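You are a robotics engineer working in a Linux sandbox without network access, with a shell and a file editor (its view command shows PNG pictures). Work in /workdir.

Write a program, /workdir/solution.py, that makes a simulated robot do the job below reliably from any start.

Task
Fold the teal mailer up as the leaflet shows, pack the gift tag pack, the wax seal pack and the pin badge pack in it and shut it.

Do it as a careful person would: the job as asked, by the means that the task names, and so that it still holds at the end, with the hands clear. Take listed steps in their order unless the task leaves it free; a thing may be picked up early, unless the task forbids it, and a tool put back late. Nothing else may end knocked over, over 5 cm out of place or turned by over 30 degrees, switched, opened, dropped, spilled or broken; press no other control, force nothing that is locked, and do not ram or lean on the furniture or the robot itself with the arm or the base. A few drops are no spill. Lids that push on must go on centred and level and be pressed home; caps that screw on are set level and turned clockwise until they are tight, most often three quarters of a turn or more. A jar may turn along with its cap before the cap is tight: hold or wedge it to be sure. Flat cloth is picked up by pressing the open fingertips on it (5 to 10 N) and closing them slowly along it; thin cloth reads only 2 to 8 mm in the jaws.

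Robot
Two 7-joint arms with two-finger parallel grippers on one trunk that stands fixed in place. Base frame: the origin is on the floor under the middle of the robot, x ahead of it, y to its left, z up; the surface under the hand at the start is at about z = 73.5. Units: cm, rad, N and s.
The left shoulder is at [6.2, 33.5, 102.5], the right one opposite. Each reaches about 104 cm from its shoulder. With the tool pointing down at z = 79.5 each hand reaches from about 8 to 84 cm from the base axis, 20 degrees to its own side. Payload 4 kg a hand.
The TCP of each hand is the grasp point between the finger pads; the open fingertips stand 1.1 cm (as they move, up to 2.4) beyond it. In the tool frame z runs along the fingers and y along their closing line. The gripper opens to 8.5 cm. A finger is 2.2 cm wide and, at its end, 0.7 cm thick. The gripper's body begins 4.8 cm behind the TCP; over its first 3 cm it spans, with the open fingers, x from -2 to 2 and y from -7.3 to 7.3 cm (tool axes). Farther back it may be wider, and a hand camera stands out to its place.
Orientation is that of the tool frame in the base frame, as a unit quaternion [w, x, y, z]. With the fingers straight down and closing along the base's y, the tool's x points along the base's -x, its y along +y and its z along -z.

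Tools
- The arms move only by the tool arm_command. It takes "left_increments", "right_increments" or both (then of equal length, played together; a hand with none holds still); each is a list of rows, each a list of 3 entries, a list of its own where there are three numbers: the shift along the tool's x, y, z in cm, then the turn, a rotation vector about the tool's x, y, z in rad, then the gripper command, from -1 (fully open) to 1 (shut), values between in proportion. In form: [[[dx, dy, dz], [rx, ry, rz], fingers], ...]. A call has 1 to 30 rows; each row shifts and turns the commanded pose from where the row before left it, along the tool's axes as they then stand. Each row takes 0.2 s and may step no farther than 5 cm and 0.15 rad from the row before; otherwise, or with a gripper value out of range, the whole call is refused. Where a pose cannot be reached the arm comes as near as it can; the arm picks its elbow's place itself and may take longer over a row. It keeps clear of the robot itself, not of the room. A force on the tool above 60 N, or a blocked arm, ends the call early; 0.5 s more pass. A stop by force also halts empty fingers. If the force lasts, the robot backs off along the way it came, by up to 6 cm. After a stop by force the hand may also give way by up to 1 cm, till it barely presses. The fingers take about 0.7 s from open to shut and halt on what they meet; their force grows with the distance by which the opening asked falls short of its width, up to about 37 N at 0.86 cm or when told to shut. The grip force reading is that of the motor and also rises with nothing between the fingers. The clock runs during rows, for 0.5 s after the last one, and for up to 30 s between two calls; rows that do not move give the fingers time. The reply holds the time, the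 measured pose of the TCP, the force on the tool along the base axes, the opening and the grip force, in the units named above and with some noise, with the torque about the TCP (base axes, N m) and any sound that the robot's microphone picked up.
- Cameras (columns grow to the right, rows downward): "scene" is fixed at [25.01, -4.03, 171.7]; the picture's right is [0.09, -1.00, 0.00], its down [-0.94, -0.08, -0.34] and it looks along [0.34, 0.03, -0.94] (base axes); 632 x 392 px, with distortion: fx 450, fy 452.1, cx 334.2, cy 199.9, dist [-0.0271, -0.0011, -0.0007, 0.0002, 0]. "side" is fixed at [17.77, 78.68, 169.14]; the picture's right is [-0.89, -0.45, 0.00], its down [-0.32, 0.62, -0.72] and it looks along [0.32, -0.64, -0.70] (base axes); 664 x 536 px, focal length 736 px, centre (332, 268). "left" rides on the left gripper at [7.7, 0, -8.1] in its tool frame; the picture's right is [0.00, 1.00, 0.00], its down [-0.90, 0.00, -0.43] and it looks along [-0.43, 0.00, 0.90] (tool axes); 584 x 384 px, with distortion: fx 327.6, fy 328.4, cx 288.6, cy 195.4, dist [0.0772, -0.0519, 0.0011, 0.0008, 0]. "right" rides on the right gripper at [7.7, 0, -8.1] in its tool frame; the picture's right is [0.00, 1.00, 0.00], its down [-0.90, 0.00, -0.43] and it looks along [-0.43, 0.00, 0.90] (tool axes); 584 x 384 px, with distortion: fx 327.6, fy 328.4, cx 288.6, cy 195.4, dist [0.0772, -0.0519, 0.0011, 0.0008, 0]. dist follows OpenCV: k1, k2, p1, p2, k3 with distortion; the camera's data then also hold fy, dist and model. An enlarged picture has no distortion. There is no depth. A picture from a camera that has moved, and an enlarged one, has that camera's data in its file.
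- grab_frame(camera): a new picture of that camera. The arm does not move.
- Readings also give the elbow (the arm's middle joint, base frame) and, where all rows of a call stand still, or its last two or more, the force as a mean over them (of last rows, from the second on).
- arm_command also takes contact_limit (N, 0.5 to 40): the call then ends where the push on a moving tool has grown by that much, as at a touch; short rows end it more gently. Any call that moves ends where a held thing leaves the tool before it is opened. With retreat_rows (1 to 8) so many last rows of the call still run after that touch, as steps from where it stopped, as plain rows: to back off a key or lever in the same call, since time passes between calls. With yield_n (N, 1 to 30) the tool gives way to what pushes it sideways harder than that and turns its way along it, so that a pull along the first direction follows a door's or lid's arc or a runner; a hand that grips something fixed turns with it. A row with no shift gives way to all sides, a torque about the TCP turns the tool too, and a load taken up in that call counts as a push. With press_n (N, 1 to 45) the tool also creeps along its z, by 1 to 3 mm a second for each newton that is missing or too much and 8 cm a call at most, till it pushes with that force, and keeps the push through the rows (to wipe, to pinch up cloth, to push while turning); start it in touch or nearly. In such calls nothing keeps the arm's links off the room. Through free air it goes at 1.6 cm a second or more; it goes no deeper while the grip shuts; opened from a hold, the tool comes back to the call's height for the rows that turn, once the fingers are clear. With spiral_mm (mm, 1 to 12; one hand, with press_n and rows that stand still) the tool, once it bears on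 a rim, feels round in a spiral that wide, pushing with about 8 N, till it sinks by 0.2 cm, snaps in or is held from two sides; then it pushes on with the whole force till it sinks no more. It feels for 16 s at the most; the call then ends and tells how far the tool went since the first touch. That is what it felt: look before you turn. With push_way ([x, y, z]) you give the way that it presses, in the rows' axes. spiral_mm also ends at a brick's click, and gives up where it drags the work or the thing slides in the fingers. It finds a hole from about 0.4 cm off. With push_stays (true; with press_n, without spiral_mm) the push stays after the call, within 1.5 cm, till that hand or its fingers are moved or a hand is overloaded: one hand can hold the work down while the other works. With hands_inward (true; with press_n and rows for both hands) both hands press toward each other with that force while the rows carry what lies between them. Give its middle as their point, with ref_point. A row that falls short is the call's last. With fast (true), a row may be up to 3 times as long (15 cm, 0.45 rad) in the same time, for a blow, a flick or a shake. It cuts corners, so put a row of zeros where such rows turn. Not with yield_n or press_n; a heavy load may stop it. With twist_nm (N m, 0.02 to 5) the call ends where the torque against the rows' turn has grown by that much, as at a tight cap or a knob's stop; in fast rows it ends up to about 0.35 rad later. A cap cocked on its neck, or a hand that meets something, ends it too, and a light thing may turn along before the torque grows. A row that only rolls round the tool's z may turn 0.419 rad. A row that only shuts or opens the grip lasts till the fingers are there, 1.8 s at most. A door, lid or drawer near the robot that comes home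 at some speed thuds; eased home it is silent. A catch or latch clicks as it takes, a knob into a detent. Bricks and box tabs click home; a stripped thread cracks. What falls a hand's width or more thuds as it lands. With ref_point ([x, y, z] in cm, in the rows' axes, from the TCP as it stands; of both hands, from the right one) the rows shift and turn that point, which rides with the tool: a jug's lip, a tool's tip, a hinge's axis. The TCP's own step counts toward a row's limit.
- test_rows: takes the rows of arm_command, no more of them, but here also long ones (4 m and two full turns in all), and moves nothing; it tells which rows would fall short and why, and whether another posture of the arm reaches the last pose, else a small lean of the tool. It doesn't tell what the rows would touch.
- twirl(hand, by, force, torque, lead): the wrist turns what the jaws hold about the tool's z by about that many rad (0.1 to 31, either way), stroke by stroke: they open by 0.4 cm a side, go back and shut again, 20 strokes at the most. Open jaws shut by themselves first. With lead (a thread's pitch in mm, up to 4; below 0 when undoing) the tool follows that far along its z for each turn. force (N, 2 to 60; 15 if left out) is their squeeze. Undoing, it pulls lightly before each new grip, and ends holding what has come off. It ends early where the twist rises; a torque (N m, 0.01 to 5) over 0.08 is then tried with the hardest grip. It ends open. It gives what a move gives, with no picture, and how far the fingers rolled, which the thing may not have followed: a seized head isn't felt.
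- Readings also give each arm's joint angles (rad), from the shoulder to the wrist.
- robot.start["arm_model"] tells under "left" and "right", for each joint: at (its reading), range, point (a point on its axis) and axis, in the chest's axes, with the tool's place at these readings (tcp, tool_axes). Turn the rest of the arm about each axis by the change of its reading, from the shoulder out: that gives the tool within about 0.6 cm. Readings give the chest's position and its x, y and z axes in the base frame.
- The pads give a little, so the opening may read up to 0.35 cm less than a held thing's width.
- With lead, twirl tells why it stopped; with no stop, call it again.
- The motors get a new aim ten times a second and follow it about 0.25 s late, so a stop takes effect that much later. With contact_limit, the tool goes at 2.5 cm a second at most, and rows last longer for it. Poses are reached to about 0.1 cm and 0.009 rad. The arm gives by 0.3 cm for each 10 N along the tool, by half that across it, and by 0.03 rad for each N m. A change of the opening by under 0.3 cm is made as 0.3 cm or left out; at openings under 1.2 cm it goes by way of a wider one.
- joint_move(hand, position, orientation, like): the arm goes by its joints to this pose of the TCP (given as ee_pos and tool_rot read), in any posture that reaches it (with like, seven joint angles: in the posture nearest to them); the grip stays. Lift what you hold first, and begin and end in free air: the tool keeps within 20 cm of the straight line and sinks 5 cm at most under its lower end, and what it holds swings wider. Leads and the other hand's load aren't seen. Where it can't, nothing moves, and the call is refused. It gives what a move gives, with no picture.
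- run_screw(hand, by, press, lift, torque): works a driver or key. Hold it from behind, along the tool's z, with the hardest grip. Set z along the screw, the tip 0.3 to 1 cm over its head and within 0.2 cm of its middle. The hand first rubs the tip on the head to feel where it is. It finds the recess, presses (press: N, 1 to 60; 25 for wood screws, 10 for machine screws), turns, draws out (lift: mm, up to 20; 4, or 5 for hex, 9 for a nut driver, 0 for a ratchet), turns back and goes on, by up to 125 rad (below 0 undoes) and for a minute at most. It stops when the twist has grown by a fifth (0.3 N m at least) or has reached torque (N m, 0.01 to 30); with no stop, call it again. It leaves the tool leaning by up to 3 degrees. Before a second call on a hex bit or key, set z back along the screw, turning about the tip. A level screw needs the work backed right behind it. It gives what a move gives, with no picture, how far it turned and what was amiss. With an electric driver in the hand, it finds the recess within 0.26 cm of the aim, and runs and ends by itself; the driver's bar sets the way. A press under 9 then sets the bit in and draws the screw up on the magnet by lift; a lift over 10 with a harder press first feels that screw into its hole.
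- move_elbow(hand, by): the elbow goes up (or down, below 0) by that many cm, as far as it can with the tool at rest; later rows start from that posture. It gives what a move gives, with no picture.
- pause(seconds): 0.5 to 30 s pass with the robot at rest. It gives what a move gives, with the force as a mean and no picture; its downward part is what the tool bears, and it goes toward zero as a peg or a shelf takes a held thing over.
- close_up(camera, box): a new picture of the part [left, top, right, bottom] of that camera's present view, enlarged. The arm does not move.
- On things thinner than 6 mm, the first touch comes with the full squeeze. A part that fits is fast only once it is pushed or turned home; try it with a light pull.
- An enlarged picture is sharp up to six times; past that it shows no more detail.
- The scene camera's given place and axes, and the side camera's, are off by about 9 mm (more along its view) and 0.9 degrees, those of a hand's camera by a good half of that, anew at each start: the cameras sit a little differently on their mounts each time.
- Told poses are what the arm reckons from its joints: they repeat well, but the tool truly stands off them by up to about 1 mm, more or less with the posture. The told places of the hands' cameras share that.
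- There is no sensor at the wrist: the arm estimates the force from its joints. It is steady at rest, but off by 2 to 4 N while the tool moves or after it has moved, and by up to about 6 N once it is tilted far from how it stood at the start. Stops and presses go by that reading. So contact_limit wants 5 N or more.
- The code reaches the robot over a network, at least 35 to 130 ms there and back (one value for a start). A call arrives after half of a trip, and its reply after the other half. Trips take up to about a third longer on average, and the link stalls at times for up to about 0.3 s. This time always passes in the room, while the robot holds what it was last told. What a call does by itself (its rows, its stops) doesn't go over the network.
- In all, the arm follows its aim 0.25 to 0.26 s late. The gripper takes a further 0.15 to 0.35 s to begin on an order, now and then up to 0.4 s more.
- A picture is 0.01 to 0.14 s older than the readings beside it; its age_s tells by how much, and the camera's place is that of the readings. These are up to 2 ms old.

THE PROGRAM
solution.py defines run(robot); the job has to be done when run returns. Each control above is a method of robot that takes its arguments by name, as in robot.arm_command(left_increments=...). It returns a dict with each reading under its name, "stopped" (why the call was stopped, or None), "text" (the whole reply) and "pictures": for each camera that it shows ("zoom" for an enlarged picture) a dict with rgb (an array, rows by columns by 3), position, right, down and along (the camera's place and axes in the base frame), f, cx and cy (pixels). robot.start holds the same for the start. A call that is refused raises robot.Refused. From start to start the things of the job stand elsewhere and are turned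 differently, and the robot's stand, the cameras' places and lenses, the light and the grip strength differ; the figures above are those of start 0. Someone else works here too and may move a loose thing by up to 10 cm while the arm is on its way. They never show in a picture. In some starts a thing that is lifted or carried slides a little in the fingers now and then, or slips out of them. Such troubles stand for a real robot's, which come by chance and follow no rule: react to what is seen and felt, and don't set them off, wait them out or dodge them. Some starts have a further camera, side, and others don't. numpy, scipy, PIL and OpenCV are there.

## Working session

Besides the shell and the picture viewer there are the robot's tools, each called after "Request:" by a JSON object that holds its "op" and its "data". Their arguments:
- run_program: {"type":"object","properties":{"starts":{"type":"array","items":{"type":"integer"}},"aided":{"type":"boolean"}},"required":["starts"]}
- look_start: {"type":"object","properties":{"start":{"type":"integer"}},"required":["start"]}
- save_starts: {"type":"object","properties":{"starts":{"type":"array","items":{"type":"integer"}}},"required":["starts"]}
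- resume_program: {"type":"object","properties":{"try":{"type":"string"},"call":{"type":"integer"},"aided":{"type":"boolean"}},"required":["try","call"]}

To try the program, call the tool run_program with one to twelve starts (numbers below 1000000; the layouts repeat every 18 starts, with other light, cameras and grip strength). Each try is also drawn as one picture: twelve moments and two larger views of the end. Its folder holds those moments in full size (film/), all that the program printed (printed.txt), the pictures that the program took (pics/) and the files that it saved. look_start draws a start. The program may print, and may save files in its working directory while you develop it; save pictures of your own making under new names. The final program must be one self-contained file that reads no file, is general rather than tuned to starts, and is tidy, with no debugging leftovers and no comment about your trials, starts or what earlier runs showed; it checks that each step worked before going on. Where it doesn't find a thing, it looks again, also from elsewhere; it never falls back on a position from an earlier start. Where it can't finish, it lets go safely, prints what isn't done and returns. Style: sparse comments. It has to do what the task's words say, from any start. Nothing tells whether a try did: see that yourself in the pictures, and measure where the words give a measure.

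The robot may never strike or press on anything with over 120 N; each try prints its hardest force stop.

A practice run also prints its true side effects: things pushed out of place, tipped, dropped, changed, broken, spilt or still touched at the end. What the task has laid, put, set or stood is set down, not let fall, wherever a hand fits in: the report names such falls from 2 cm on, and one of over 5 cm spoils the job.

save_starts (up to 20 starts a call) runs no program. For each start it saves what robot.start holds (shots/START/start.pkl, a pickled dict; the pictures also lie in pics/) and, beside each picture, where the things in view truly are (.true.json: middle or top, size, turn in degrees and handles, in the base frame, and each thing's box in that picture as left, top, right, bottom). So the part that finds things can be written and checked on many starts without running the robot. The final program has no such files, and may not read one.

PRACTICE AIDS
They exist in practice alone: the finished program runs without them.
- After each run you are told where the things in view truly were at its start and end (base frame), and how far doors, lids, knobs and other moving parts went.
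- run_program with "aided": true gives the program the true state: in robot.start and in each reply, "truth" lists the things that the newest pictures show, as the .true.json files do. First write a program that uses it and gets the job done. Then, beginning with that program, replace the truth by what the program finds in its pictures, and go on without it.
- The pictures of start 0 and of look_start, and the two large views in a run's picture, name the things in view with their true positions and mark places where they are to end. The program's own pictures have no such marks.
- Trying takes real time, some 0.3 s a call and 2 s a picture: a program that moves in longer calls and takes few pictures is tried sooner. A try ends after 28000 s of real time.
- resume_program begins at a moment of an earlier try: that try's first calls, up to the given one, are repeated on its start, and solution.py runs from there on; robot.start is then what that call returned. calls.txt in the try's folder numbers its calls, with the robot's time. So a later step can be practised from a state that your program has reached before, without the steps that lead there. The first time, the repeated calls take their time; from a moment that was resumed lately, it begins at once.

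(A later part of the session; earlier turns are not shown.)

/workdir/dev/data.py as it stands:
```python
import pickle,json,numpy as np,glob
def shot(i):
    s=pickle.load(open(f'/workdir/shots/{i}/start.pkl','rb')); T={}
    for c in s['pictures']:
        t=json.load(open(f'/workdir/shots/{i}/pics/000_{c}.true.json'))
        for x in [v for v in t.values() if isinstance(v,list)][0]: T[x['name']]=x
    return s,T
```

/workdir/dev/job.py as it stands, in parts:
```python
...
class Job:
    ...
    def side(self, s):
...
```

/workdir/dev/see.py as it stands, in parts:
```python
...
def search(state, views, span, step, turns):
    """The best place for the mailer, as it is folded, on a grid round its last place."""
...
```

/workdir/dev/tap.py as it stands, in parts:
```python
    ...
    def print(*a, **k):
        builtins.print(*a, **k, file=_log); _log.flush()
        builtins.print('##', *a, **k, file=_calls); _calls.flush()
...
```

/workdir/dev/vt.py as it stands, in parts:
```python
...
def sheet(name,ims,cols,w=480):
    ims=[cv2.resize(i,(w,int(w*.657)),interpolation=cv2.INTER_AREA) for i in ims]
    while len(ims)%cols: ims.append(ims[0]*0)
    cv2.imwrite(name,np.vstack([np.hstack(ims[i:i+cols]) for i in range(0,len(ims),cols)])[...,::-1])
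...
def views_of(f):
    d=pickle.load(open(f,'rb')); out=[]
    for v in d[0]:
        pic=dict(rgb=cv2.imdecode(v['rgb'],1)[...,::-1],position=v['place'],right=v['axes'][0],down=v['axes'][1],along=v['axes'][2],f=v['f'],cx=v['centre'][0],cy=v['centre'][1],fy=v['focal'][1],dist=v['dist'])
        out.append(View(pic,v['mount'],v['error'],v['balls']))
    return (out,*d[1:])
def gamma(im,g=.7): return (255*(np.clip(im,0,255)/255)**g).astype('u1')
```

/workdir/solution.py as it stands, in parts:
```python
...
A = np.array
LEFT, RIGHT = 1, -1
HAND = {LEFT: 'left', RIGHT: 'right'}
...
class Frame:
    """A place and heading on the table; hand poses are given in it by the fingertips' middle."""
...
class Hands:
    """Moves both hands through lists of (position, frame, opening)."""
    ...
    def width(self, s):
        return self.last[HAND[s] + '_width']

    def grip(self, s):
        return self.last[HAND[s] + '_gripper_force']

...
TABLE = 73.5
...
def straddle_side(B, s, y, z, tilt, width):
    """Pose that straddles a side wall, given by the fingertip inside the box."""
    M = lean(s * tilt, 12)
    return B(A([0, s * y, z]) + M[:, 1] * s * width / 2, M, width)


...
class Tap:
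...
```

View /workdir/runs/025_start52/film.png

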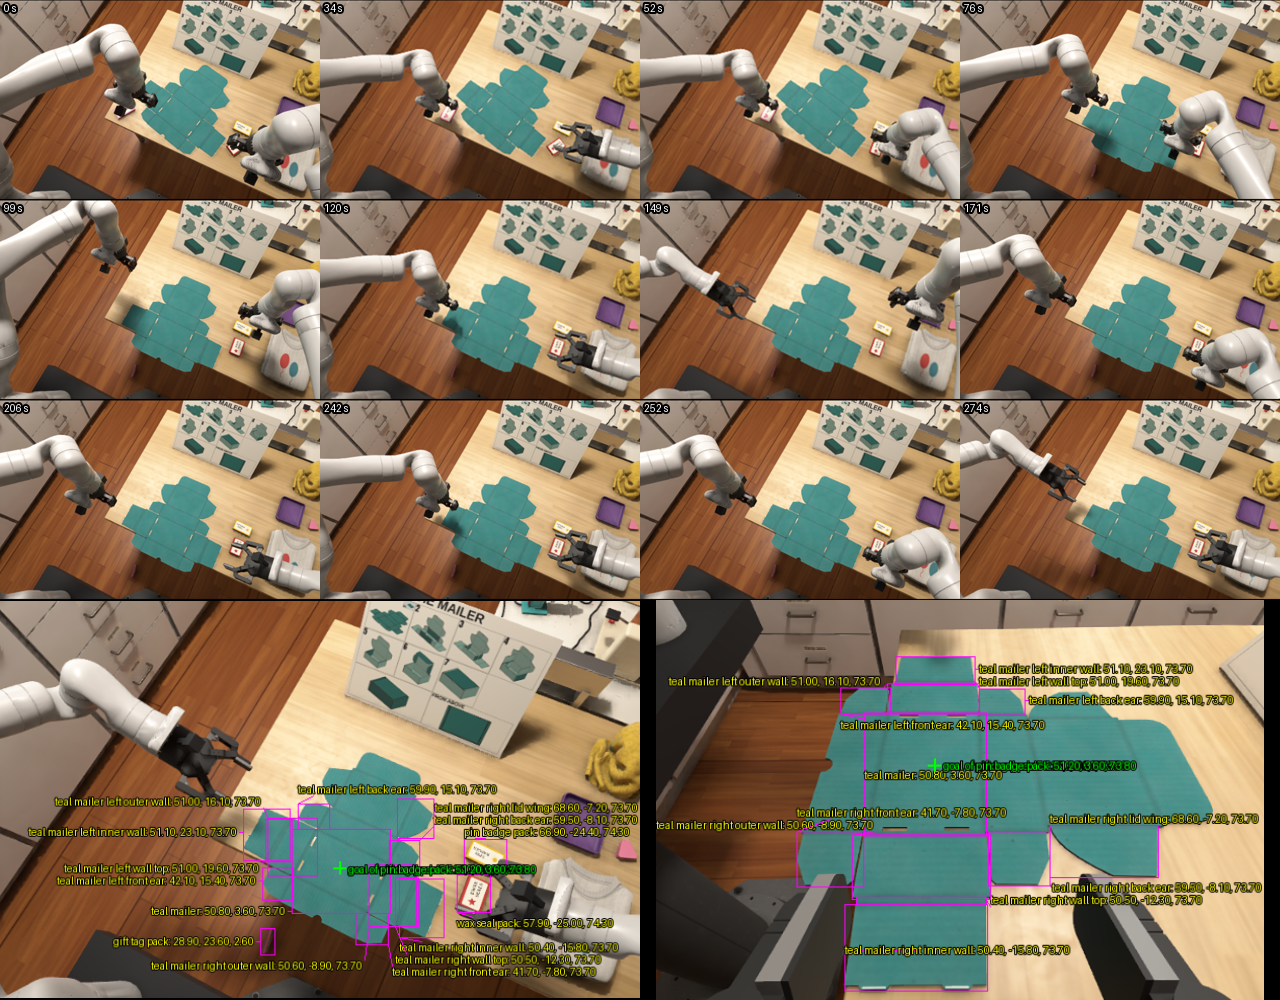

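```bash
cd /workdir && grep -E '^#(1[5-9]|2[0-2]|4[0-5]) ' runs/025_start52/calls_full.txt | cut -c1-200; python3 dev/parktest.py v/a.png runs/025_*; python3 - <<'EOF'
import sys; sys.path.insert(0,'/workdir/dev')
from vt import *
ims=[]
for n in ('014','025','039','049'):
    V=views_of(f'runs/025_start52/v{n}.pkl')[0]
    ims+=[gamma(v.rgb) for v in V if n!='039' or v is V[0]][:1]+([gamma(V[2].rgb)] if len(V)>2 and n!='039' else [])
sheet('v/b.png',ims,3,520)
EOF
```

```text
#15 park.pick t=23.2  |l [52.3 28.  77.9] F[-1  0  2] w7.05 g0.1
#16 park.pick t=24.8  |l [52.3 28.  75.5] F[ 0 -1  1] w7.05 g0.0
#17 park.pick t=26.7  |l [52.3 28.  76. ] F[0 0 0] w5.16 g9.6
#18 arrange.park t=28.5  |l [52.3 25.5 78.4] F[1 0 2] w5.16 g9.2
#19 park.lower t=29.9  |l [52.2 25.5 76.8] F[0 1 0] w5.16 g9.3
#20 park.lower t=31.6  |l [52.3 25.5 76. ] F[0 1 3] w5.16 g9.5
#21 park.let_go t=33.8  |l [52.3 25.5 85.6] F[0 0 0] w6.79 g0.0
#40 slide.drag t=56.1  |l [63.4 17.5 78.9] F[0 0 2] w0.0 g20.4 |r [56.2 -9.6 78.8] F[2 0 0] w0.0 g21.1
#41 slide.drag t=57.1  |l [63.2 17.4 76.4] F[0 1 1] w0.0 g21.2 |r [56.1 -9.6 76.3] F[ 3  3 -1] w0.0 g21.3
#42 slide.drag t=58.5  |l [63.3 17.5 76.2] F[-4  2 12] w0.0 g16.1 |r [56.2 -9.6 76.1] F[ 1  0 12] w0.0 g15.9
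#43 slide.drag t=61.9  |l [50.1 17.6 76.2] F[ 5  0 11] w0.0 g16.0 |r [ 50.  -10.2  76.1] F[ 4  1 12] w0.0 g16.2 heard thud
#44 drag.rise t=62.9  |l [49.6 17.7 79.6] F[1 0 0] w0.0 g21.2 |r [ 49.6 -10.3  79.5] F[0 2 0] w0.0 g21.0
#45 slide.drag t=64.3  |l [53.1 20.7 94.2] F[0 0 0] w7.05 g0.0 |r [ 53.1 -13.4  94.2] F[ 1  1 -1] w6.99 g0.1
runs/025_start36 | -42.5 | 30.5 | [49.12 -6.34] | gif [49. 21.] (-2.5) -> [68.25 20.5 ] (4.1) | wax [ 53. -34.] (-1.6) -> [ 60.  -32.5] (-0.2)
runs/025_start38 | -48.0 | 25.25 | [49.12 -8.26] | gif [49. 18.] (-2.5) -> [55.   15.25] (-2.5) | wax [ 65. -34.] (-0.8) -> [ 65. -35.] (0.8)
runs/025_start40 | -27.75 | 45.5 | [50.5   8.25]
runs/025_start44 | -37.75 | 35.25 | [44.12 -1.75] | gif [41. 25.] (-2.0) -> [47.25 27.25] (1.0) | wax [ 62. -23.] (-1.8) -> [ 63.5 -25. ] (0.9)
runs/025_start47 | -37.75 | 37.75 | [49.12 -0.53]
runs/025_start49 | -38.0 | 35.75 | [50.5   0.68] | gif [55. 29.] (-1.8) -> [68.75 25.5 ] (1.1) | wax [ 54. -26.] (-2.2) -> [ 59.25 -27.5 ] (0.9) | pin [ 70. -18.] (-1.5) -> [ 71.75 -25.25] (4.3)
runs/025_start50 | -38.25 | 36.0 | [48.88  2.91] | gif [47. 30.] (-2.5) -> [71.25 25.75] (3.2)
runs/025_start51 | -32.75 | 40.5 | [44.12  3.25] | gif [47. 29.] (-2.5) -> [45.  32.5] (1.0)
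runs/025_start52 | -38.0 | 35.75 | [50.5   3.66] | gif [52. 28.] (-2.5) -> [52.  25.5] (-2.5) | wax [ 58. -24.] (-0.5) -> [ 57.75 -25.  ] (0.8)
runs/025_start53 | -42.75 | 30.5 | [50.5  -1.93]
```

View /workdir/v/a.png

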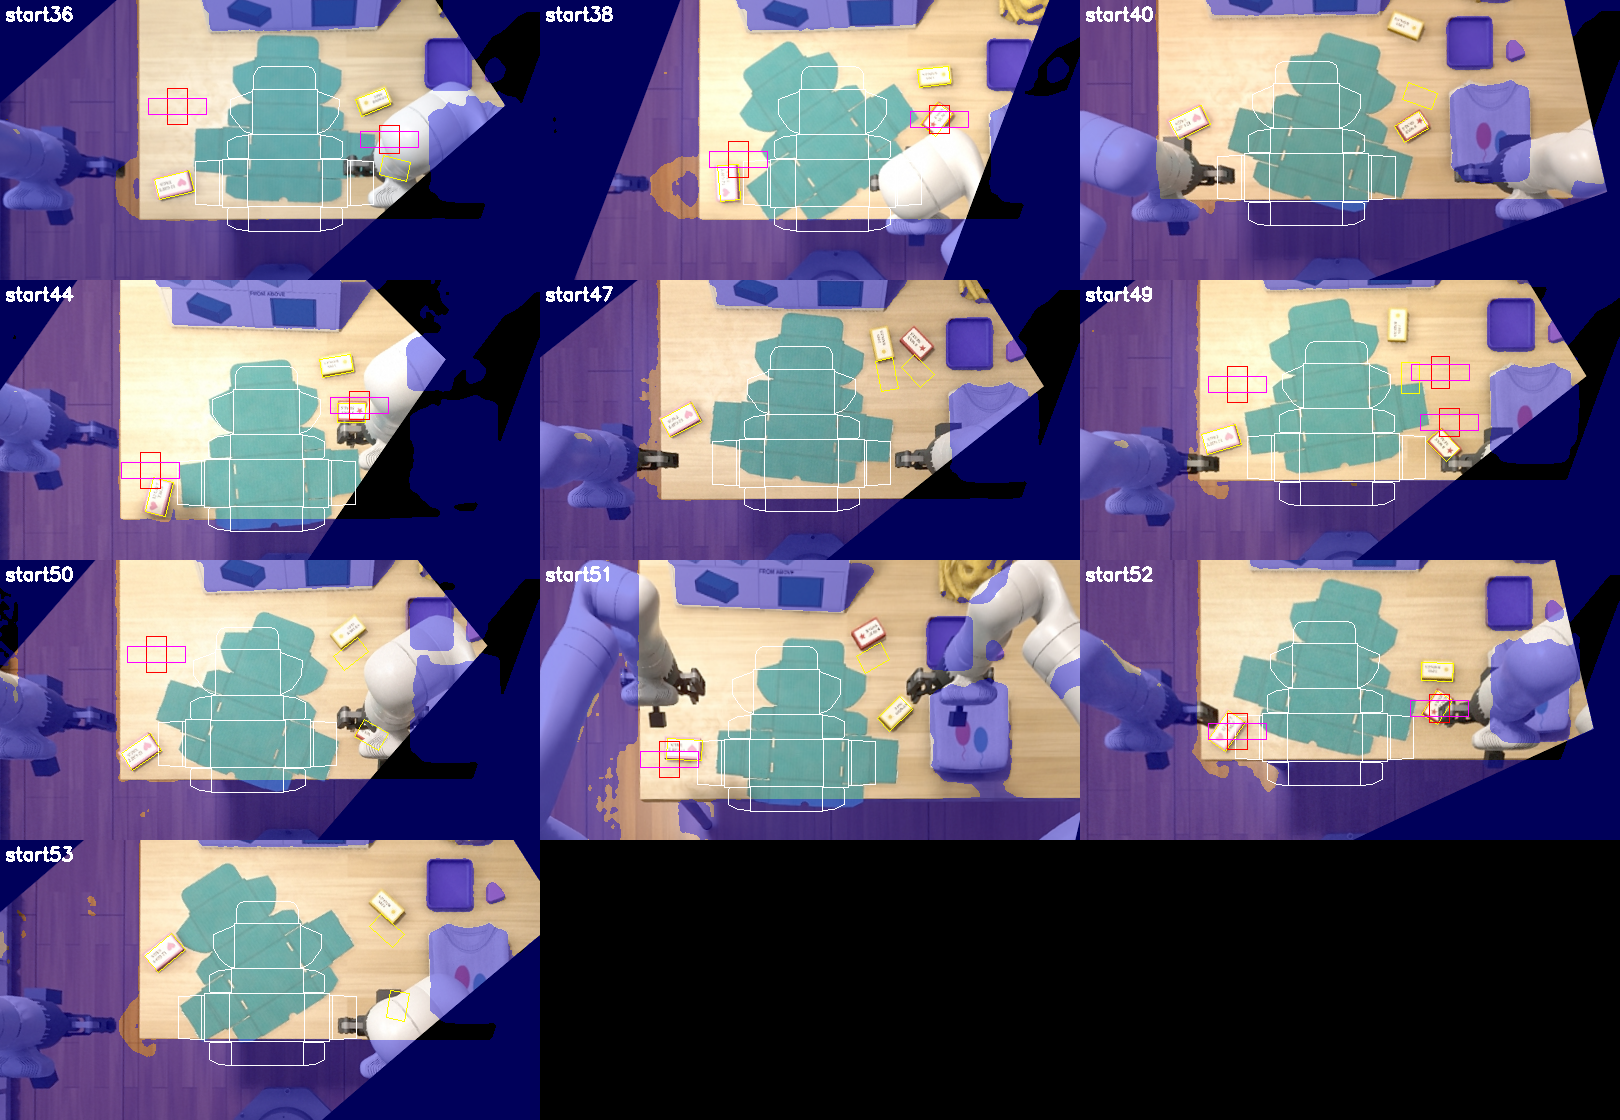

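View /workdir/v/b.png

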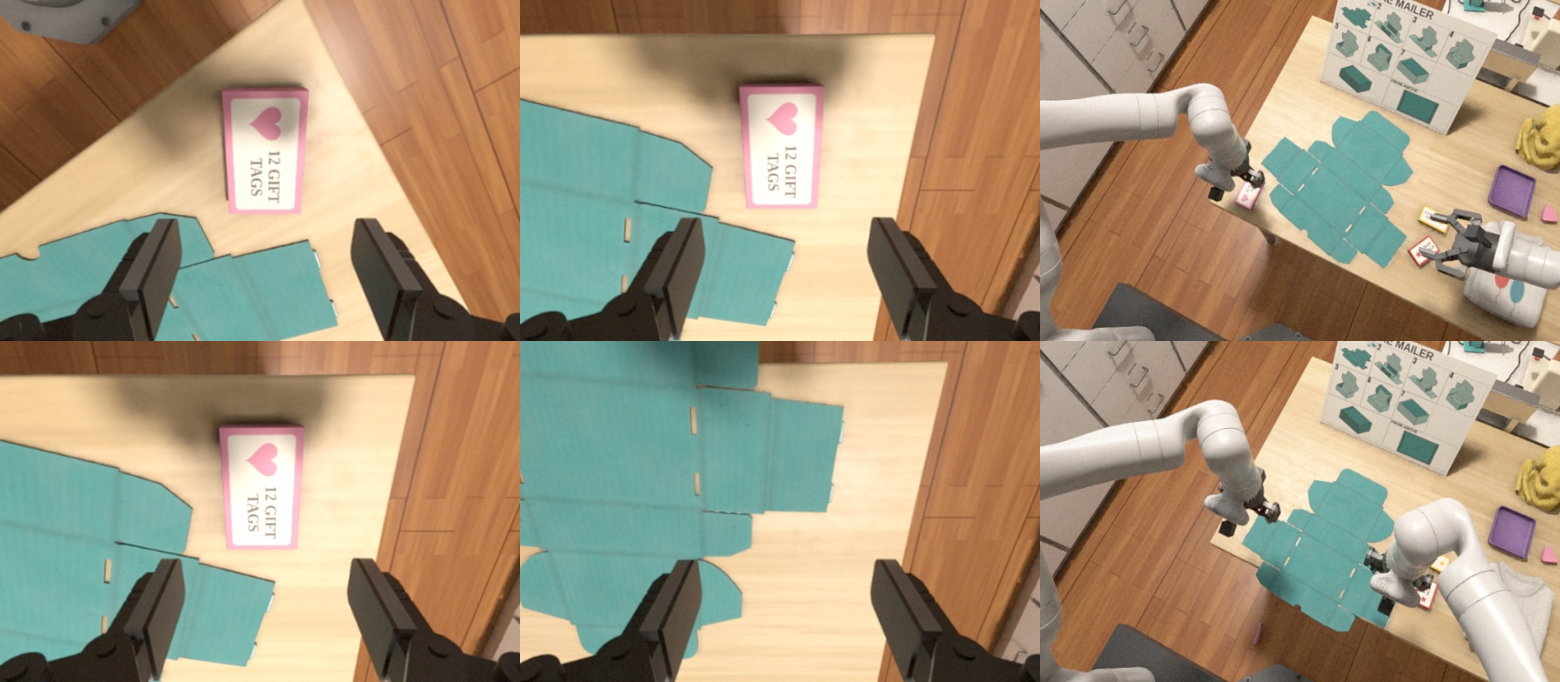

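```bash
cd /workdir && for s in 49; do echo "#### $s"; grep -E 'lock_side|roll_side' runs/025_start$s/calls_full.txt | cut -c1-170; done; echo; for s in 38 51 50; do echo "#### $s"; grep -B7 -A7 Trouble runs/025_start$s/log.txt | cut -c1-150; done; echo; for d in runs/02[345]_*; do echo $d $(grep -E 'lock_side' $d/calls_full.txt | grep '^#[0-9]' | awk '{h=($0 ~ /\|l /)?"L":"R"; n=gsub(/click/,"click"); c[h]+=n; k[h]++} END {print "R",c["R"],"/",k["R"],"L",c["L"],"/",k["L"]}'); done
```

```text
#### 49
#182 side.roll_side t=265.2  |l [59.   9.1 88.2] F[2 1 7] w0.33 g21.4 |r [ 51.6 -21.9  79.6] F[ 0 -1  1] w8.45 g0.0
#183 side.roll_side t=267.3  |l [59.   9.1 88.2] F[1 2 7] w0.33 g20.7 |r [ 51.6 -12.8  80.5] F[2 0 1] w8.45 g0.5
#184 side.roll_side t=268.4  |l [59.   9.1 88.2] F[2 1 6] w0.33 g21.2 |r [ 51.4 -10.6  81.3] F[ 1 -1  0] w5.75 g1.0
#185 side.roll_side t=269.6  |l [59.   9.1 88.2] F[2 1 7] w0.33 g21.4 |r [51.4 -8.9 81.2] F[-1 -4  0] w5.47 g0.9
#186 side.roll_side t=270.6  |l [59.   9.1 88.2] F[2 2 7] w0.33 g20.7 |r [51.4 -7.6 80.8] F[-1 -3  1] w5.47 g0.1
#187 side.roll_side t=271.5  |l [59.   9.1 88.2] F[2 1 6] w0.33 g21.8 |r [51.4 -7.4 80. ] F[ 1 -2  0] w5.0 g0.6
#188 side.lock_side t=272.9  |l [59.   9.1 88.2] F[1 1 6] w0.33 g20.7 |r [51.3 -6.9 79.4] F[ 1 -1  1] w4.15 g0.5
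#189 side.lock_side t=274.0  |l [59.   9.1 88.2] F[1 1 6] w0.33 g21.0 |r [51.4 -6.9 78.1] F[ 3  2 -1] w3.75 g0.8
#190 side.lock_side t=275.5  |l [59.   9.1 88.2] F[1 1 6] w0.33 g21.1 |r [51.4 -7.3 78.2] F[ 0  0 -1] w3.12 g1.2
#191 side.lock_side t=276.9  |l [59.   9.  88.2] F[1 1 6] w0.28 g21.0 |r [51.4 -7.6 78.3] F[0 2 1] w2.55 g6.9
#192 side.lock_side t=278.5  |r [51.4 -7.9 78.4] F[0 1 3] w2.08 g8.5
#193 side.lock_side t=279.9  |r [51.4 -8.  78.4] F[-1  0  4] w1.75 g11.9
#194 side.lock_side t=281.0  |r [51.5 -8.  78.2] F[-2 -3 18] w1.85 g13.1
#195 side.lock_side t=282.4  |l [59.   9.1 88.2] F[1 1 6] w0.33 g21.0 |r [51.4 -8.1 78.4] F[ 0 -5 -1] w1.45 g5.1
#196 side.lock_side t=283.8  |l [58.9  9.  88.2] F[0 1 6] w0.28 g21.1 |r [51.5 -8.1 77.4] F[ 2 -8  5] w1.45 g4.1 heard click, click
#197 side.lock_side t=285.7  |l [58.9  9.  88.2] F[0 1 6] w0.33 g20.8 |r [51.6 -9.1 83.7] F[-2 -1 -1] w8.05 g0.1
#198 side.lock_side t=289.3  |l [58.9  9.  88.2] F[1 1 6] w0.33 g20.5 |r [ 50.9 -23.6  93.2] F[ 2 -2 -2] w7.0 g0.1
#214 side.roll_side t=316.9  |l [51.6 23.3 79.5] F[ 0  1 -2] w8.47 g0.0
#215 side.roll_side t=318.3  |l [51.7 14.1 80.5] F[ 0  2 -2] w8.47 g0.1
#216 side.roll_side t=319.4  |l [51.5 11.9 81.3] F[-2  0 -1] w5.67 g1.0
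#217 side.roll_side t=321.1  |l [51.5 10.2 81.1] F[-1  0 -1] w5.45 g0.9
#218 side.roll_side t=322.0  |l [51.6  9.1 80.8] F[-2  2 -2] w5.4 g0.0
#219 side.roll_side t=323.0  |l [51.6  8.8 80. ] F[0 0 0] w5.05 g0.2
#220 side.lock_side t=324.3  |l [51.5  8.3 79.4] F[ 0 -1  1] w4.15 g0.9
#221 side.lock_side t=325.5  |l [51.5  8.4 78.1] F[ 1 -2  0] w3.67 g1.1
#222 side.lock_side t=326.4  |l [51.5  8.7 78.2] F[ 0 -3 -1] w3.12 g0.9
#223 side.lock_side t=327.4  |l [51.5  8.9 78.4] F[ 0 -4 -1] w2.67 g8.6
#224 side.lock_side t=328.4  |l [51.5  9.1 78.5] F[ 1 -3  1] w2.15 g12.9
#225 side.lock_side t=330.4  |l [51.5  9.3 78.4] F[ 1 -3  0] w1.65 g8.0
#226 side.lock_side t=331.5  |l [51.6  9.3 77.9] F[ 1 -1 10] w1.73 g9.0
#227 side.lock_side t=332.9  |l [51.5  9.4 78.4] F[ 3 -2 -5] w1.4 g3.1
#228 side.lock_side t=334.2  |l [51.6  9.3 77.5] F[ 2 -1  5] w1.48 g4.2
#229 side.lock_side t=335.6  |l [51.5  9.4 78.4] F[ 2  1 -6] w1.32 g2.5
#230 side.lock_side t=336.9  |l [51.6  9.3 77.4] F[0 1 5] w1.52 g4.5
#231 side.lock_side t=338.9  |l [51.7 10.5 83.7] F[ 2 -1 -1] w8.0 g0.1
#232 side.lock_side t=342.5  |l [51.  25.  93.2] F[ 0  1 -4] w7.0 g0.1

#### 38
  spot #11 survey pin [ 75.7 -33.6] 96 
edge 40.125 stretch (np.float64(-48.0), np.float64(25.5)) goal [49.12 -8.26]
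== arrange  #11 t=23
  spot #14 approach gif [49.2 17.6] 2 
  #20 park.lower  stopped in row 5 (left hand): the force on the tool changed by as much as was asked; the commanded pose now lies on the row's line, 
look #25 t=46 [56.8 -8.3 34.8] 0.00  err[nan nan nan] 
  spot #28 approach wax [ 64.9 -34.2] 142 
Trouble: no hold of the pack
look #39 t=68 [56.9 -8.2 34.8] 0.00  err[nan nan nan] 
  spot #42 approach gif [54.9 15.1] 2 
  #48 park.lower  stopped in row 6 (left hand): the force on the tool changed by as much as was asked; the commanded pose now lies on the row's line, 
look #53 t=86 [56.9 -8.2 34.9] 0.00  err[nan nan nan] 
look #63 t=101 [51.6 -8.4 12.2] 0.00  err[nan nan nan] 
look #73 t=112 [49.8 -8.4  4.5] 0.00  err[nan nan nan] 
look #83 t=123 [49.2 -8.3  1.9] 0.00  err[nan nan nan] 
#### 51
  spot #11 survey gif [47.4 28.8] 88 
  spot #11 survey wax [ 75.6 -17.2] 120 
  spot #11 survey pin [ 56.4 -23.8] 134 
edge 35.125 stretch (np.float64(-32.75), np.float64(40.5)) goal [44.12  3.25]
== arrange  #11 t=10
  spot #14 approach wax [ 75.8 -17.1] 120 
  #16 haul.rake  stopped in row 5 (right hand): the force on the tool changed by as much as was asked; the commanded pose now lies on the row's line, 
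Trouble: no room behind the pack
look #24 t=38 [45.6 -2.  -3.2] 0.00  err[nan nan nan] 
  spot #27 approach wax [ 82.  -18.8] 122 
  spot #34 approach wax [ 71.4 -21.6] 100 
look #38 t=60 [45.6 -2.  -3.2] 0.00  err[nan nan nan] 
  spot #41 approach gif [47.4 29. ] 86 
  #47 park.lower  stopped in row 5 (left hand): the force on the tool changed by as much as was asked; the commanded pose now lies on the row's line, 
look #52 t=79 [45.7 -2.  -3.3] 0.00  err[nan nan nan] 
#### 50
look #169 t=260 [49.2  3.2 -1.2] 0.00 row=90 rwt=91 riw=96 err[nan nan nan] 
== side (1,) #169 t=260
look #179 t=277 [49.   2.6  0.1] 0.00 low=42 lwt=34 liw=4 err[nan nan nan] 
look #199 t=309 [48.9  2.8  0.2] 0.00 low=90 lwt=91 liw=96 err[nan nan nan] 
== pack ('gift tag pack',) #199 t=309
  spot #202 approach gif [71.5 25.6] 0 
  #206 _run_code.pack  stopped in row 6 (left hand): the held thing left the tool; the commanded pose is now the measured one / 
Trouble: stopped in row 6 (left hand): the held thing left the tool; the commanded pose is now the measured one
look #214 t=334 [48.8  2.8  0. ] 0.00  err[nan nan nan] 
  spot #218 hunt gif None 
  spot #218 hunt gif [70.6 28.6] 4 
  spot #221 approach gif [71.  28.7] 0 
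look #229 t=350 [48.8  2.9 -0.1] 0.00  err[nan nan nan] 
  #232 stow.lower  stopped in row 6 (left hand): the force on the tool changed by as much as was asked; the commanded pose now lies on the row's line,
look #238 t=366 [48.8  2.7  0. ] 0.00  err[nan nan nan] 

runs/023_start0 R 2 / 4 L 2 / 15
runs/023_start12 R / L /
runs/023_start15 R / L 4 / 17
runs/023_start2 R 2 / 5 L 2 / 17
runs/023_start4 R / L 4 / 20
runs/023_start8 R 2 / 4 L 2 / 16
runs/024_start12 R 2 / 11 L 2 / 12
runs/024_start37 R / L 4 / 20
runs/024_start39 R 2 / 6 L 2 / 14
runs/024_start41 R 2 / 4 L 2 / 17
runs/024_start42 R / L 4 / 22
runs/024_start43 R / L 4 / 23
runs/024_start45 R / L 4 / 22
runs/024_start46 R 2 / 3 L 2 / 17
runs/025_start36 R / L 4 / 22
runs/025_start38 R / L 4 / 22
runs/025_start40 R 2 / 7 L 2 / 12
runs/025_start44 R / L 4 / 20
runs/025_start47 R 2 / 8 L 2 / 13
runs/025_start49 R 0 / 3 L 2 / 21
runs/025_start50 R 2 / 4 L 2 / 14
runs/025_start51 R / L 4 / 20
runs/025_start52 R / L /
runs/025_start53 R 2 / 8 L 2 / 14
```

```bash
cd /workdir; python3 - <<'EOF'
import re,glob
for d in sorted(glob.glob('runs/02[345]_*')):
    L=[l for l in open(d+'/calls_full.txt') if re.match(r'#\d+ side.lock_side',l)]
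    if not L: continue
    seqs=[];prev=None
    for l in L:
        n=int(l.split()[0][1:])
        if prev is None or n!=prev+1: seqs.append([])
        prev=n; seqs[-1].append(l)
    for seq,h in zip(seqs,'rl'):
        o=''
        for l in seq[3:-2]:
            m=re.search(r'\|'+h+r' \[([^\]]*)\] F\[([^\]]*)\] w(\S+) g(\S+)',l)
            if not m: continue
            F=m.group(2).split(); z=float(m.group(1).split()[2])
            a=re.search(h+r'iw=(\d+)',l); b=re.search(h+r'wt=(\d+)',l)
            o+=f" {float(m.group(3)):.2f}/{F[2]}"+(f"({b.group(1)},{a.group(1)})" if a and b else '')+'*'*l.count('click')
        print(d[7:].replace('start',''),h,o)
EOF
```

```text
3_0 r  2.09/5(72,99) 1.68/0(80,99) 1.68/-2(80,99)**
3_0 l  2.65/2(86,78) 2.09/3(74,95) 1.76/3(70,104) 1.72/17(69,107) 1.36/-1(79,101) 1.44/6(80,100)**
3_15 r  2.52/0(84,81) 2.01/3(72,100) 1.45/1(80,101)**
3_15 l  2.52/0(84,81) 2.01/3(73,98) 1.39/-2(80,100)** 1.36/-1(80,100)
3_2 r  2.52/1(83,82) 1.77/2(70,104) 1.39/-1(79,101) 1.39/-2(79,101) 1.39/4(80,100)**
3_2 l  2.55/2(85,80) 2.00/3(73,98) 1.48/2(69,109) 1.57/12(69,110) 1.51/0(74,105) 1.36/0(79,101) 1.39/5(80,100)**
3_4 r  2.49/0(82,83) 1.88/2(71,102) 1.43/2(69,110) 1.51/12(69,110) 1.37/-4(70,110) 1.43/10(80,100)**
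3_4 l  2.41/1(80,87) 1.93/2(71,101) 1.37/2(71,109) 1.48/9(80,100)**
3_8 r  2.52/0(82,83) 1.87/0(71,102) 1.39/-1(80,100)** 1.36/-2(80,100)
3_8 l  2.65/2(88,75) 2.24/3(78,90) 1.77/4(70,104) 1.84/22(70,104) 1.39/-2(70,110) 1.43/6(81,100)**
4_12 r  3.04/1(99,60) 2.52/3(84,80) 2.08/2(75,94) 1.61/3(68,108) 1.61/12(69,110) 1.35/-3(72,108) 1.48/7(80,100)**
4_12 l  3.12/-1(99,60) 2.55/0(85,80) 2.00/2(73,97) 1.43/4(69,110) 1.43/8(72,108) 1.33/-3(80,101)**
4_37 r  2.43/2(81,85) 1.81/3(70,105) 1.44/1(76,104) 1.44/4(80,100)**
4_37 l  2.39/2(81,85) 1.84/1(70,103) 1.48/1(69,110) 1.56/8(69,110) 1.37/-4(73,107) 1.41/6(80,101)**
4_39 r  2.57/3(83,82) 1.67/1(70,108) 1.67/0(70,108) 1.35/-1(70,110) 1.40/7(80,100)**
4_39 l  3.13/0(99,58) 2.57/4(86,77) 2.05/4(74,97) 1.40/4(74,107) 1.43/8(81,100)**
4_41 r  2.48/2(83,82) 1.84/5(71,102) 1.44/0(80,100)** 1.44/-1(80,100)
4_41 l  3.72/3(99,47) 3.17/0(99,58) 3.17/0(99,58) 2.56/3(86,78) 2.04/4(73,98) 1.40/3(78,102) 1.44/9(80,100)**
4_42 r  2.60/1(86,78) 2.08/2(74,96) 1.56/3(69,109) 1.60/12(69,109) 1.36/-3(71,109) 1.44/7(80,100)**
4_42 l  2.44/1(81,84) 2.12/2(75,94) 1.72/2(70,105) 1.76/17(69,106) 1.36/-4(72,108) 1.40/7(80,100)**
4_43 r  2.64/0(89,76) 2.01/3(73,98) 1.51/3(69,109) 1.56/9(69,110) 1.36/-4(72,108) 1.36/5(80,101)**
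4_43 l  2.60/-1(86,78) 2.16/1(75,94) 1.51/2(69,110) 1.56/8(69,110) 2.07/-1(76,103) 1.36/-1(79,101) 1.39/4(80,100)**
4_45 r  2.37/1(81,86) 1.91/2(71,101) 1.36/3(76,104) 1.40/9(81,100)**
4_45 l  2.55/3(84,81) 2.07/4(75,95) 1.61/4(69,108) 1.61/13(69,110) 1.36/0(78,102) 1.36/0(78,102) 1.36/0(78,102) 1.45/6(80,100)**
4_46 r  2.55/2(84,80) 1.98/3(72,101) 1.41/2(80,101)** 1.41/3(80,101)
4_46 l  2.62/3(86,77) 2.09/4(75,95) 1.63/5(69,106) 1.71/20(69,107) 1.37/0(77,103) 1.44/7(81,100)**
5_36 r  2.67/4 2.20/5 1.67/5 1.77/13 1.36/-3 1.43/4**
5_36 l  2.64/1 2.11/4 1.52/3 1.49/5 1.33/-1 1.43/4**
5_38 r  2.52/1 2.00/1 1.52/1 1.59/11 1.37/-4 1.44/8**
5_38 l  2.52/2 1.96/5 1.66/3 1.78/17 1.37/-1 1.44/6**
5_40 r  2.38/0 2.41/-1 2.41/-1 1.72/0** 1.72/-2
5_40 l  3.04/0 2.38/3 1.35/3 1.39/0**
5_44 r  2.60/1 2.07/2 1.40/4**
5_44 l  2.52/0 1.99/2 1.48/2 1.57/7 1.37/-1 1.32/0 1.40/5**
5_47 r  2.35/3 1.85/1 1.85/0 1.43/1 1.40/0** 2.24/0 1.40/0
5_47 l  2.55/3 1.99/4 1.40/2** 1.37/-1
5_49 r  2.55/1 2.08/3 1.75/4 1.85/18 1.45/-1 1.45/5**
5_49 l  2.67/-1 2.15/1 1.65/0 1.73/10 1.40/-5 1.48/5 1.32/-6 1.52/5
5_50 r  2.53/2 1.96/4 1.40/1** 1.40/1
5_50 l  2.55/1 2.07/3 1.40/1 1.45/6**
5_51 r  2.56/2 1.92/5 1.60/6 1.56/12 1.37/0 1.44/8**
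5_51 l  2.64/2 1.99/3 1.44/2 1.41/6**
5_53 r  2.20/0 2.20/0 2.24/-1 1.88/0 1.36/0 1.44/7**
5_53 l  2.28/2 2.28/2 2.28/1 1.80/1 1.36/1 1.44/7**
```

```bash
cd /workdir && grep -A8 '== side' runs/025_start49/log.txt | cut -c1-140 | head -14; sed -n '218,221p' runs/025_start49/calls.txt | cut -c1-200; grep -E '^#(18[0-2]|21[0-3]|23[3-5]) ' runs/025_start49/calls_full.txt | cut -c1-170; ls dev
```

```text
== side (-1,) #164 t=231
  #165 pin.rise  stopped in row 1 (left hand): the held thing left the tool; the commanded pose is now the measured one / 
look #178 t=254 [51.8  0.9  0. ] 0.00 row=42 rwt=39 riw=3 err[nan nan nan] 
look #203 t=295 [51.9  1.1 -1. ] 0.00 row=90 rwt=94 riw=94 err[nan nan nan] 
== side (1,) #203 t=295
look #213 t=313 [52.   0.4  0.1] 0.00 low=44 lwt=40 liw=5 err[nan nan nan] 
look #237 t=347 [51.9  0.5 -0. ] 0.00 low=90 lwt=91 liw=95 err[nan nan nan] 
== pack ('gift tag pack',) #237 t=347
  spot #240 approach gif [69.3 25.8] 0 
look #248 t=360 [52.   0.7 -0.5] 0.00  err[nan nan nan] 
  #251 stow.lower  stopped in row 5 (left hand): the force on the tool changed by as much as was asked; the commanded pose now lies on the r
look #257 t=375 [51.9  0.5 -0. ] 0.00  err[nan nan nan] 
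  spot #257 pack gif [52.7  0.8] 0 
218 322.0 s arm_command
219 323.0 s arm_command
220 324.3 s arm_command
221 325.5 s arm_command
#180 side.hold_lid t=260.6  |l [60.4  9.  88.2] F[ 0  2 -3] w0.28 g21.0
#181 side.hold_lid t=262.0  |l [59.   9.1 88.2] F[2 1 7] w0.33 g21.0
#182 side.roll_side t=265.2  |l [59.   9.1 88.2] F[2 1 7] w0.33 g21.4 |r [ 51.6 -21.9  79.6] F[ 0 -1  1] w8.45 g0.0
#233 side.free_front t=346.0  |r [ 51.1 -23.9  93.1] F[ 1 -2 -2] w7.05 g0.0
arm.py
core.py
data.py
dbg.py
e.py
e2.py
e3.py
e_p1.py
f1.py
f1_shut.py
f2.py
f2_old.py
f3.py
fit36.pkl
g.sh
job.py
lib0.py
loc.py
m1.py
mock.py
moves.py
packset.py
parktest.py
pk.py
pktest.py
rect.py
relook.py
see.py
sim.py
sub.py
t1.py
t2.py
t3.py
t4.py
t5.py
t6.py
t7.py
tap.py
vt.py
```

```bash
cd /workdir && cat > dev/t_lock.py <<'EOF'


def run(robot):
    R = Tap(robot); H = Hands(R); s = LEFT; B = Frame([52.0, 0.4, TABLE], 0.1)
    def go(w, speed=3, n=2):
        H.go({s: [straddle_side(B, s, *w)] * n}, speed)
        T = R.now; h = HAND[s]
        builtins.print(w, 'w', H.width(s), 'g', H.grip(s), 'F', A(H.last[h + '_force']).round(), [T[k]['now'] if k in T else None for k in (h + ' outer wall', h + ' wall top', h + ' inner wall', 'front wall', 'back wall')], T.get('teal mailer', {}).get('centre'), T.get('teal mailer', {}).get('tilt'), H.last.get('heard'))
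    exec(PLAN, dict(globals(), **locals()))
EOF
cat > /tmp/plan.py <<'EOF'
PLAN = '''
for w in ((5.5, 4, 8, 4.1), (6.1, 2.3, -3, 3.7), (7, 2.25, -8, 3.05), (7.8, 2.3, -8, 2.25), (8.3, 2.35, -8, 1.7)): go(w)
for z in (2.4, 1.3, 2.6, 1.2, 2.6, 1.1):
    if H.clicks < 2: go((8.6, z, -8, 1.26), .6)
if H.clicks < 2:
    go((8.6, 2.2, -4, 1.26), .6)
    go((9.1, 2.2, -3, 0), .6, 3)
    go((9.1, 1.8, -3, 0), .6)
    go((9.1, 2.2, -3, 0), .6)
go((6.6, 2, 0, 5), 3, 3)
'''
EOF
./B tap t_lock && cat /tmp/plan.py >> solution.py
```

```text
1383 solution.py
```

Request:
{"op": "resume_program", "data": {"try": "025_start49", "call": 219, "aided": true}}

```text
start 49: the program ran to its end; ended at 346 s after 18 calls; force stops 0; side effects: order box front is still touched; picture: runs/026_start49/film.png
truly, at the start (base frame, cm): teal mailer middle [60.4, 0.7, 73.6], turned -80.0 degrees; gift tag pack middle [55.2, 29.5, 74.3], turned 107.0 degrees; teal mailer inside top [60.8, 0.8, 73.8], turned -80.0 degrees; wax seal pack middle [53.8, -25.8, 74.3], turned 43.0 degrees; pin badge pack middle [83.4, -14.3, 74.3], turned 178.0 degrees; teal mailer left inner wall middle [57.1, 19.9, 73.6], turned to 0.0 degrees (shut 90.0, open 0.0); teal mailer right front ear middle [53.5, -12.2, 73.6], turned to -0.0 degrees (shut 90.0, open 0.0); teal mailer left wall top middle [57.7, 16.5, 73.6], turned to 0.0 degrees (shut 90.0, open 0.0); teal mailer left front ear middle [49.6, 10.7, 73.6], turned to -0.0 degrees (shut 90.0, open 0.0); teal mailer right inner wall middle [63.6, -18.4, 73.6], turned to 0.0 degrees (shut 90.0, open 0.0); teal mailer left outer wall middle [58.3, 13.0, 73.6], turned to -0.0 degrees (shut 90.0, open 0.0); teal mailer right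 wall top middle [63.0, -15.1, 73.6], turned to 0.0 degrees (shut 90.0, open 0.0); teal mailer right outer wall middle [62.5, -11.6, 73.6], turned to -0.0 degrees (shut 90.0, open 0.0); teal mailer front wall middle [51.5, -0.8, 73.6], turned to 0.0 degrees (shut 90.0, open 0.0); teal mailer left back ear middle [67.2, 13.7, 73.6], turned to 0.0 degrees (shut 90.0, open 0.0); folded white t-shirt middle [62.1, -45.9, 78.7], turned -90.0 degrees
truly, at the end (base frame, cm): teal mailer middle [52.0, 0.6, 73.8], turned -90.0 degrees; gift tag pack middle [69.4, 25.9, 74.3], turned 1.0 degrees; teal mailer inside top [52.4, 0.6, 74.0], turned -90.0 degrees; wax seal pack middle [58.8, -27.7, 74.3], turned -179.0 degrees; pin badge pack middle [72.4, -22.5, 74.3], turned -179.0 degrees; teal mailer left inner wall middle [52.0, 9.2, 77.3], turned to 104.4 degrees (shut 90.0, open 0.0); teal mailer left outer wall middle [52.0, 9.9, 77.1], turned to 89.7 degrees (shut 90.0, open 0.0); teal mailer left wall top middle [52.0, 9.6, 80.3], turned to 74.8 degrees (shut 90.0, open 0.0); teal mailer left front ear middle [48.7, 9.6, 77.0], turned to 89.5 degrees (shut 90.0, open 0.0); teal mailer left back ear middle [55.3, 9.6, 76.9], turned to 89.5 degrees (shut 90.0, open 0.0); teal mailer front wall middle [46.1, 0.6, 77.0], turned to 89.2 degrees (shut 90.0, open 0.0); teal mailer right front ear middle [48.7, -8.4, 76.8], turned to 89.5 degrees (shut 90.0, open 0.0); teal mailer right inner wall middle [52.0, -8.1, 77.0], turned to 98.7 degrees (shut 90.0, open 0.0); teal mailer right wall top middle [52.1, -8.5, 80.1], turned to 80.5 degrees (shut 90.0, open 0.0); teal mailer right outer wall middle [52.0, -8.8, 76.9], turned to 89.6 degrees (shut 90.0, open 0.0); teal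 mailer right back ear middle [55.3, -8.4, 76.7], turned to 89.5 degrees (shut 90.0, open 0.0)
truly, parts that move: teal mailer left inner wall turns from 90 (shut) to 0 (open) degrees: 0 at the start, 0 to 110.9 on the way, 104.4 at the end; teal mailer right front ear turns from 90 (shut) to 0 (open) degrees: -0 at the start, -45.3 to 172 on the way, 89.5 at the end; teal mailer left wall top turns from 90 (shut) to 0 (open) degrees: 0 at the start, 0 to 99.5 on the way, 74.8 at the end; teal mailer left front ear turns from 90 (shut) to 0 (open) degrees: -0 at the start, -45.3 to 172 on the way, 89.5 at the end; teal mailer right inner wall turns from 90 (shut) to 0 (open) degrees: 0 at the start, 0 to 110.4 on the way, 98.7 at the end; teal mailer left outer wall turns from 90 (shut) to 0 (open) degrees: -0 at the start, -11 to 90.4 on the way, 89.7 at the end; teal mailer right wall top turns from 90 (shut) to 0 (open) degrees: 0 at the start, -0.5 to 99.4 on the way, 80.5 at the end; teal mailer right outer wall turns from 90 (shut) to 0 (open) degrees: -0 at the start, -0.1 to 90.7 on the way, 89.6 at the end
(5.5, 4, 8, 4.1) w 4.0 g 1.6 F [ 1. -1.  1.] [90.4, 99.5, 29.6, 89.8, None] [52.0, 0.6, 73.7] 0 None
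(6.1, 2.3, -3, 3.7) w 3.67 g 0.7 F [ 1. -2.  0.] [90.4, 99.5, 48.3, 89.8, 89.3] [52.0, 0.6, 73.7] 0 None
(7, 2.25, -8, 3.05) w 3.15 g 1.3 F [ 0. -2. -2.] [90.4, 99.4, 58.6, 89.8, None] [52.0, 0.6, 73.7] 0 None
(7.8, 2.3, -8, 2.25) w 2.67 g 10.1 F [ 1. -3.  0.] [90.4, 86.9, 76.4, 89.8, None] [52.0, 0.7, 73.7] 0 None
(8.3, 2.35, -8, 1.7) w 2.2 g 13.1 F [ 2. -3.  1.] [90.4, 76.5, 92.0, 89.8, None] [51.9, 0.7, 73.7] 0 None
(8.6, 2.4, -8, 1.26) w 1.65 g 7.6 F [ 1. -2. -0.] [90.4, 68.7, 107.9, 89.8, None] [52.0, 0.6, 73.7] 0 None
(8.6, 1.3, -8, 1.26) w 1.65 g 7.0 F [ 1. -1.  8.] [90.4, 68.8, 109.0, 89.9, None] [52.0, 0.6, 73.6] 0 None
(8.6, 2.6, -8, 1.26) w 1.35 g 2.7 F [ 2.  1. -4.] [90.4, 68.6, 110.3, 90.2, None] [52.0, 0.7, 74.0] 2 None
(8.6, 1.2, -8, 1.26) w 1.55 g 4.9 F [1. 1. 4.] [90.4, 68.6, 110.3, 90.2, None] [52.0, 0.5, 73.6] 0 None
(8.6, 2.6, -8, 1.26) w 1.32 g 2.0 F [ 1.  0. -4.] [90.4, 68.6, 110.3, 90.5, None] [52.0, 0.7, 74.2] 2 None
(8.6, 1.1, -8, 1.26) w 1.52 g 5.2 F [2. 0. 6.] [90.4, 68.6, 110.3, 89.9, None] [52.0, 0.5, 73.7] 0 None
(8.6, 2.2, -4, 1.26) w 1.25 g 0.4 F [ 1. -2. -2.] [89.9, 69.3, 109.5, 89.2, None] [52.0, 0.6, 73.8] 1 None
(9.1, 2.2, -3, 0) w 0.95 g 26.1 F [ 1. -0. -1.] [90.4, 69.1, 110.9, 89.2, None] [52.0, 0.6, 73.9] 1 None
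(9.1, 1.8, -3, 0) w 0.95 g 25.6 F [-1.  1.  4.] [90.4, 69.6, 110.4, 89.2, None] [52.0, 0.5, 73.7] 1 None
(9.1, 2.2, -3, 0) w 0.95 g 26.1 F [-0.  0.  0.] [90.4, 69.4, 110.6, 89.2, None] [52.0, 0.6, 73.8] 1 None
(6.6, 2, 0, 5) w 5.0 g 0.1 F [ 0. -1. -1.] [89.7, 74.7, 104.4, 89.2, None] [52.0, 0.6, 73.8] 1 None
```

```bash
cd /workdir && cat > /tmp/plan.py <<'EOF'
PLAN = '''
for w in ((5.5, 4, 8, 4.1), (6.1, 2.3, -3, 3.7), (7, 2.25, -8, 3.05), (7.8, 2.3, -8, 2.25), (8.3, 2.35, -8, 1.7)): go(w)
go((8.6, 2.4, -8, 1.26), .6)
go((9.1, 2.4, -3, 0), .6, 3)
go((8.6, 2.6, -8, 1.26), .6, 3)
for z in (1.2, 2.6, 1.1):
    if H.clicks < 2: go((8.6, z, -8, 1.26), .6)
go((6.6, 2, 0, 5), 3, 3)
if H.clicks < 2:
    go((6.6, 8.5, 0, 5)); go((8.8, 8, 0, 0))
    go((8.8, 6.9, 0, 0), .5); go((8.8, 6.5, 0, 0), .5); go((8.8, 6.2, 0, 0), .5); go((8.8, 8, 0, 0))
'''
EOF
./B tap t_lock && cat /tmp/plan.py >> solution.py
```

```text
1383 solution.py
```

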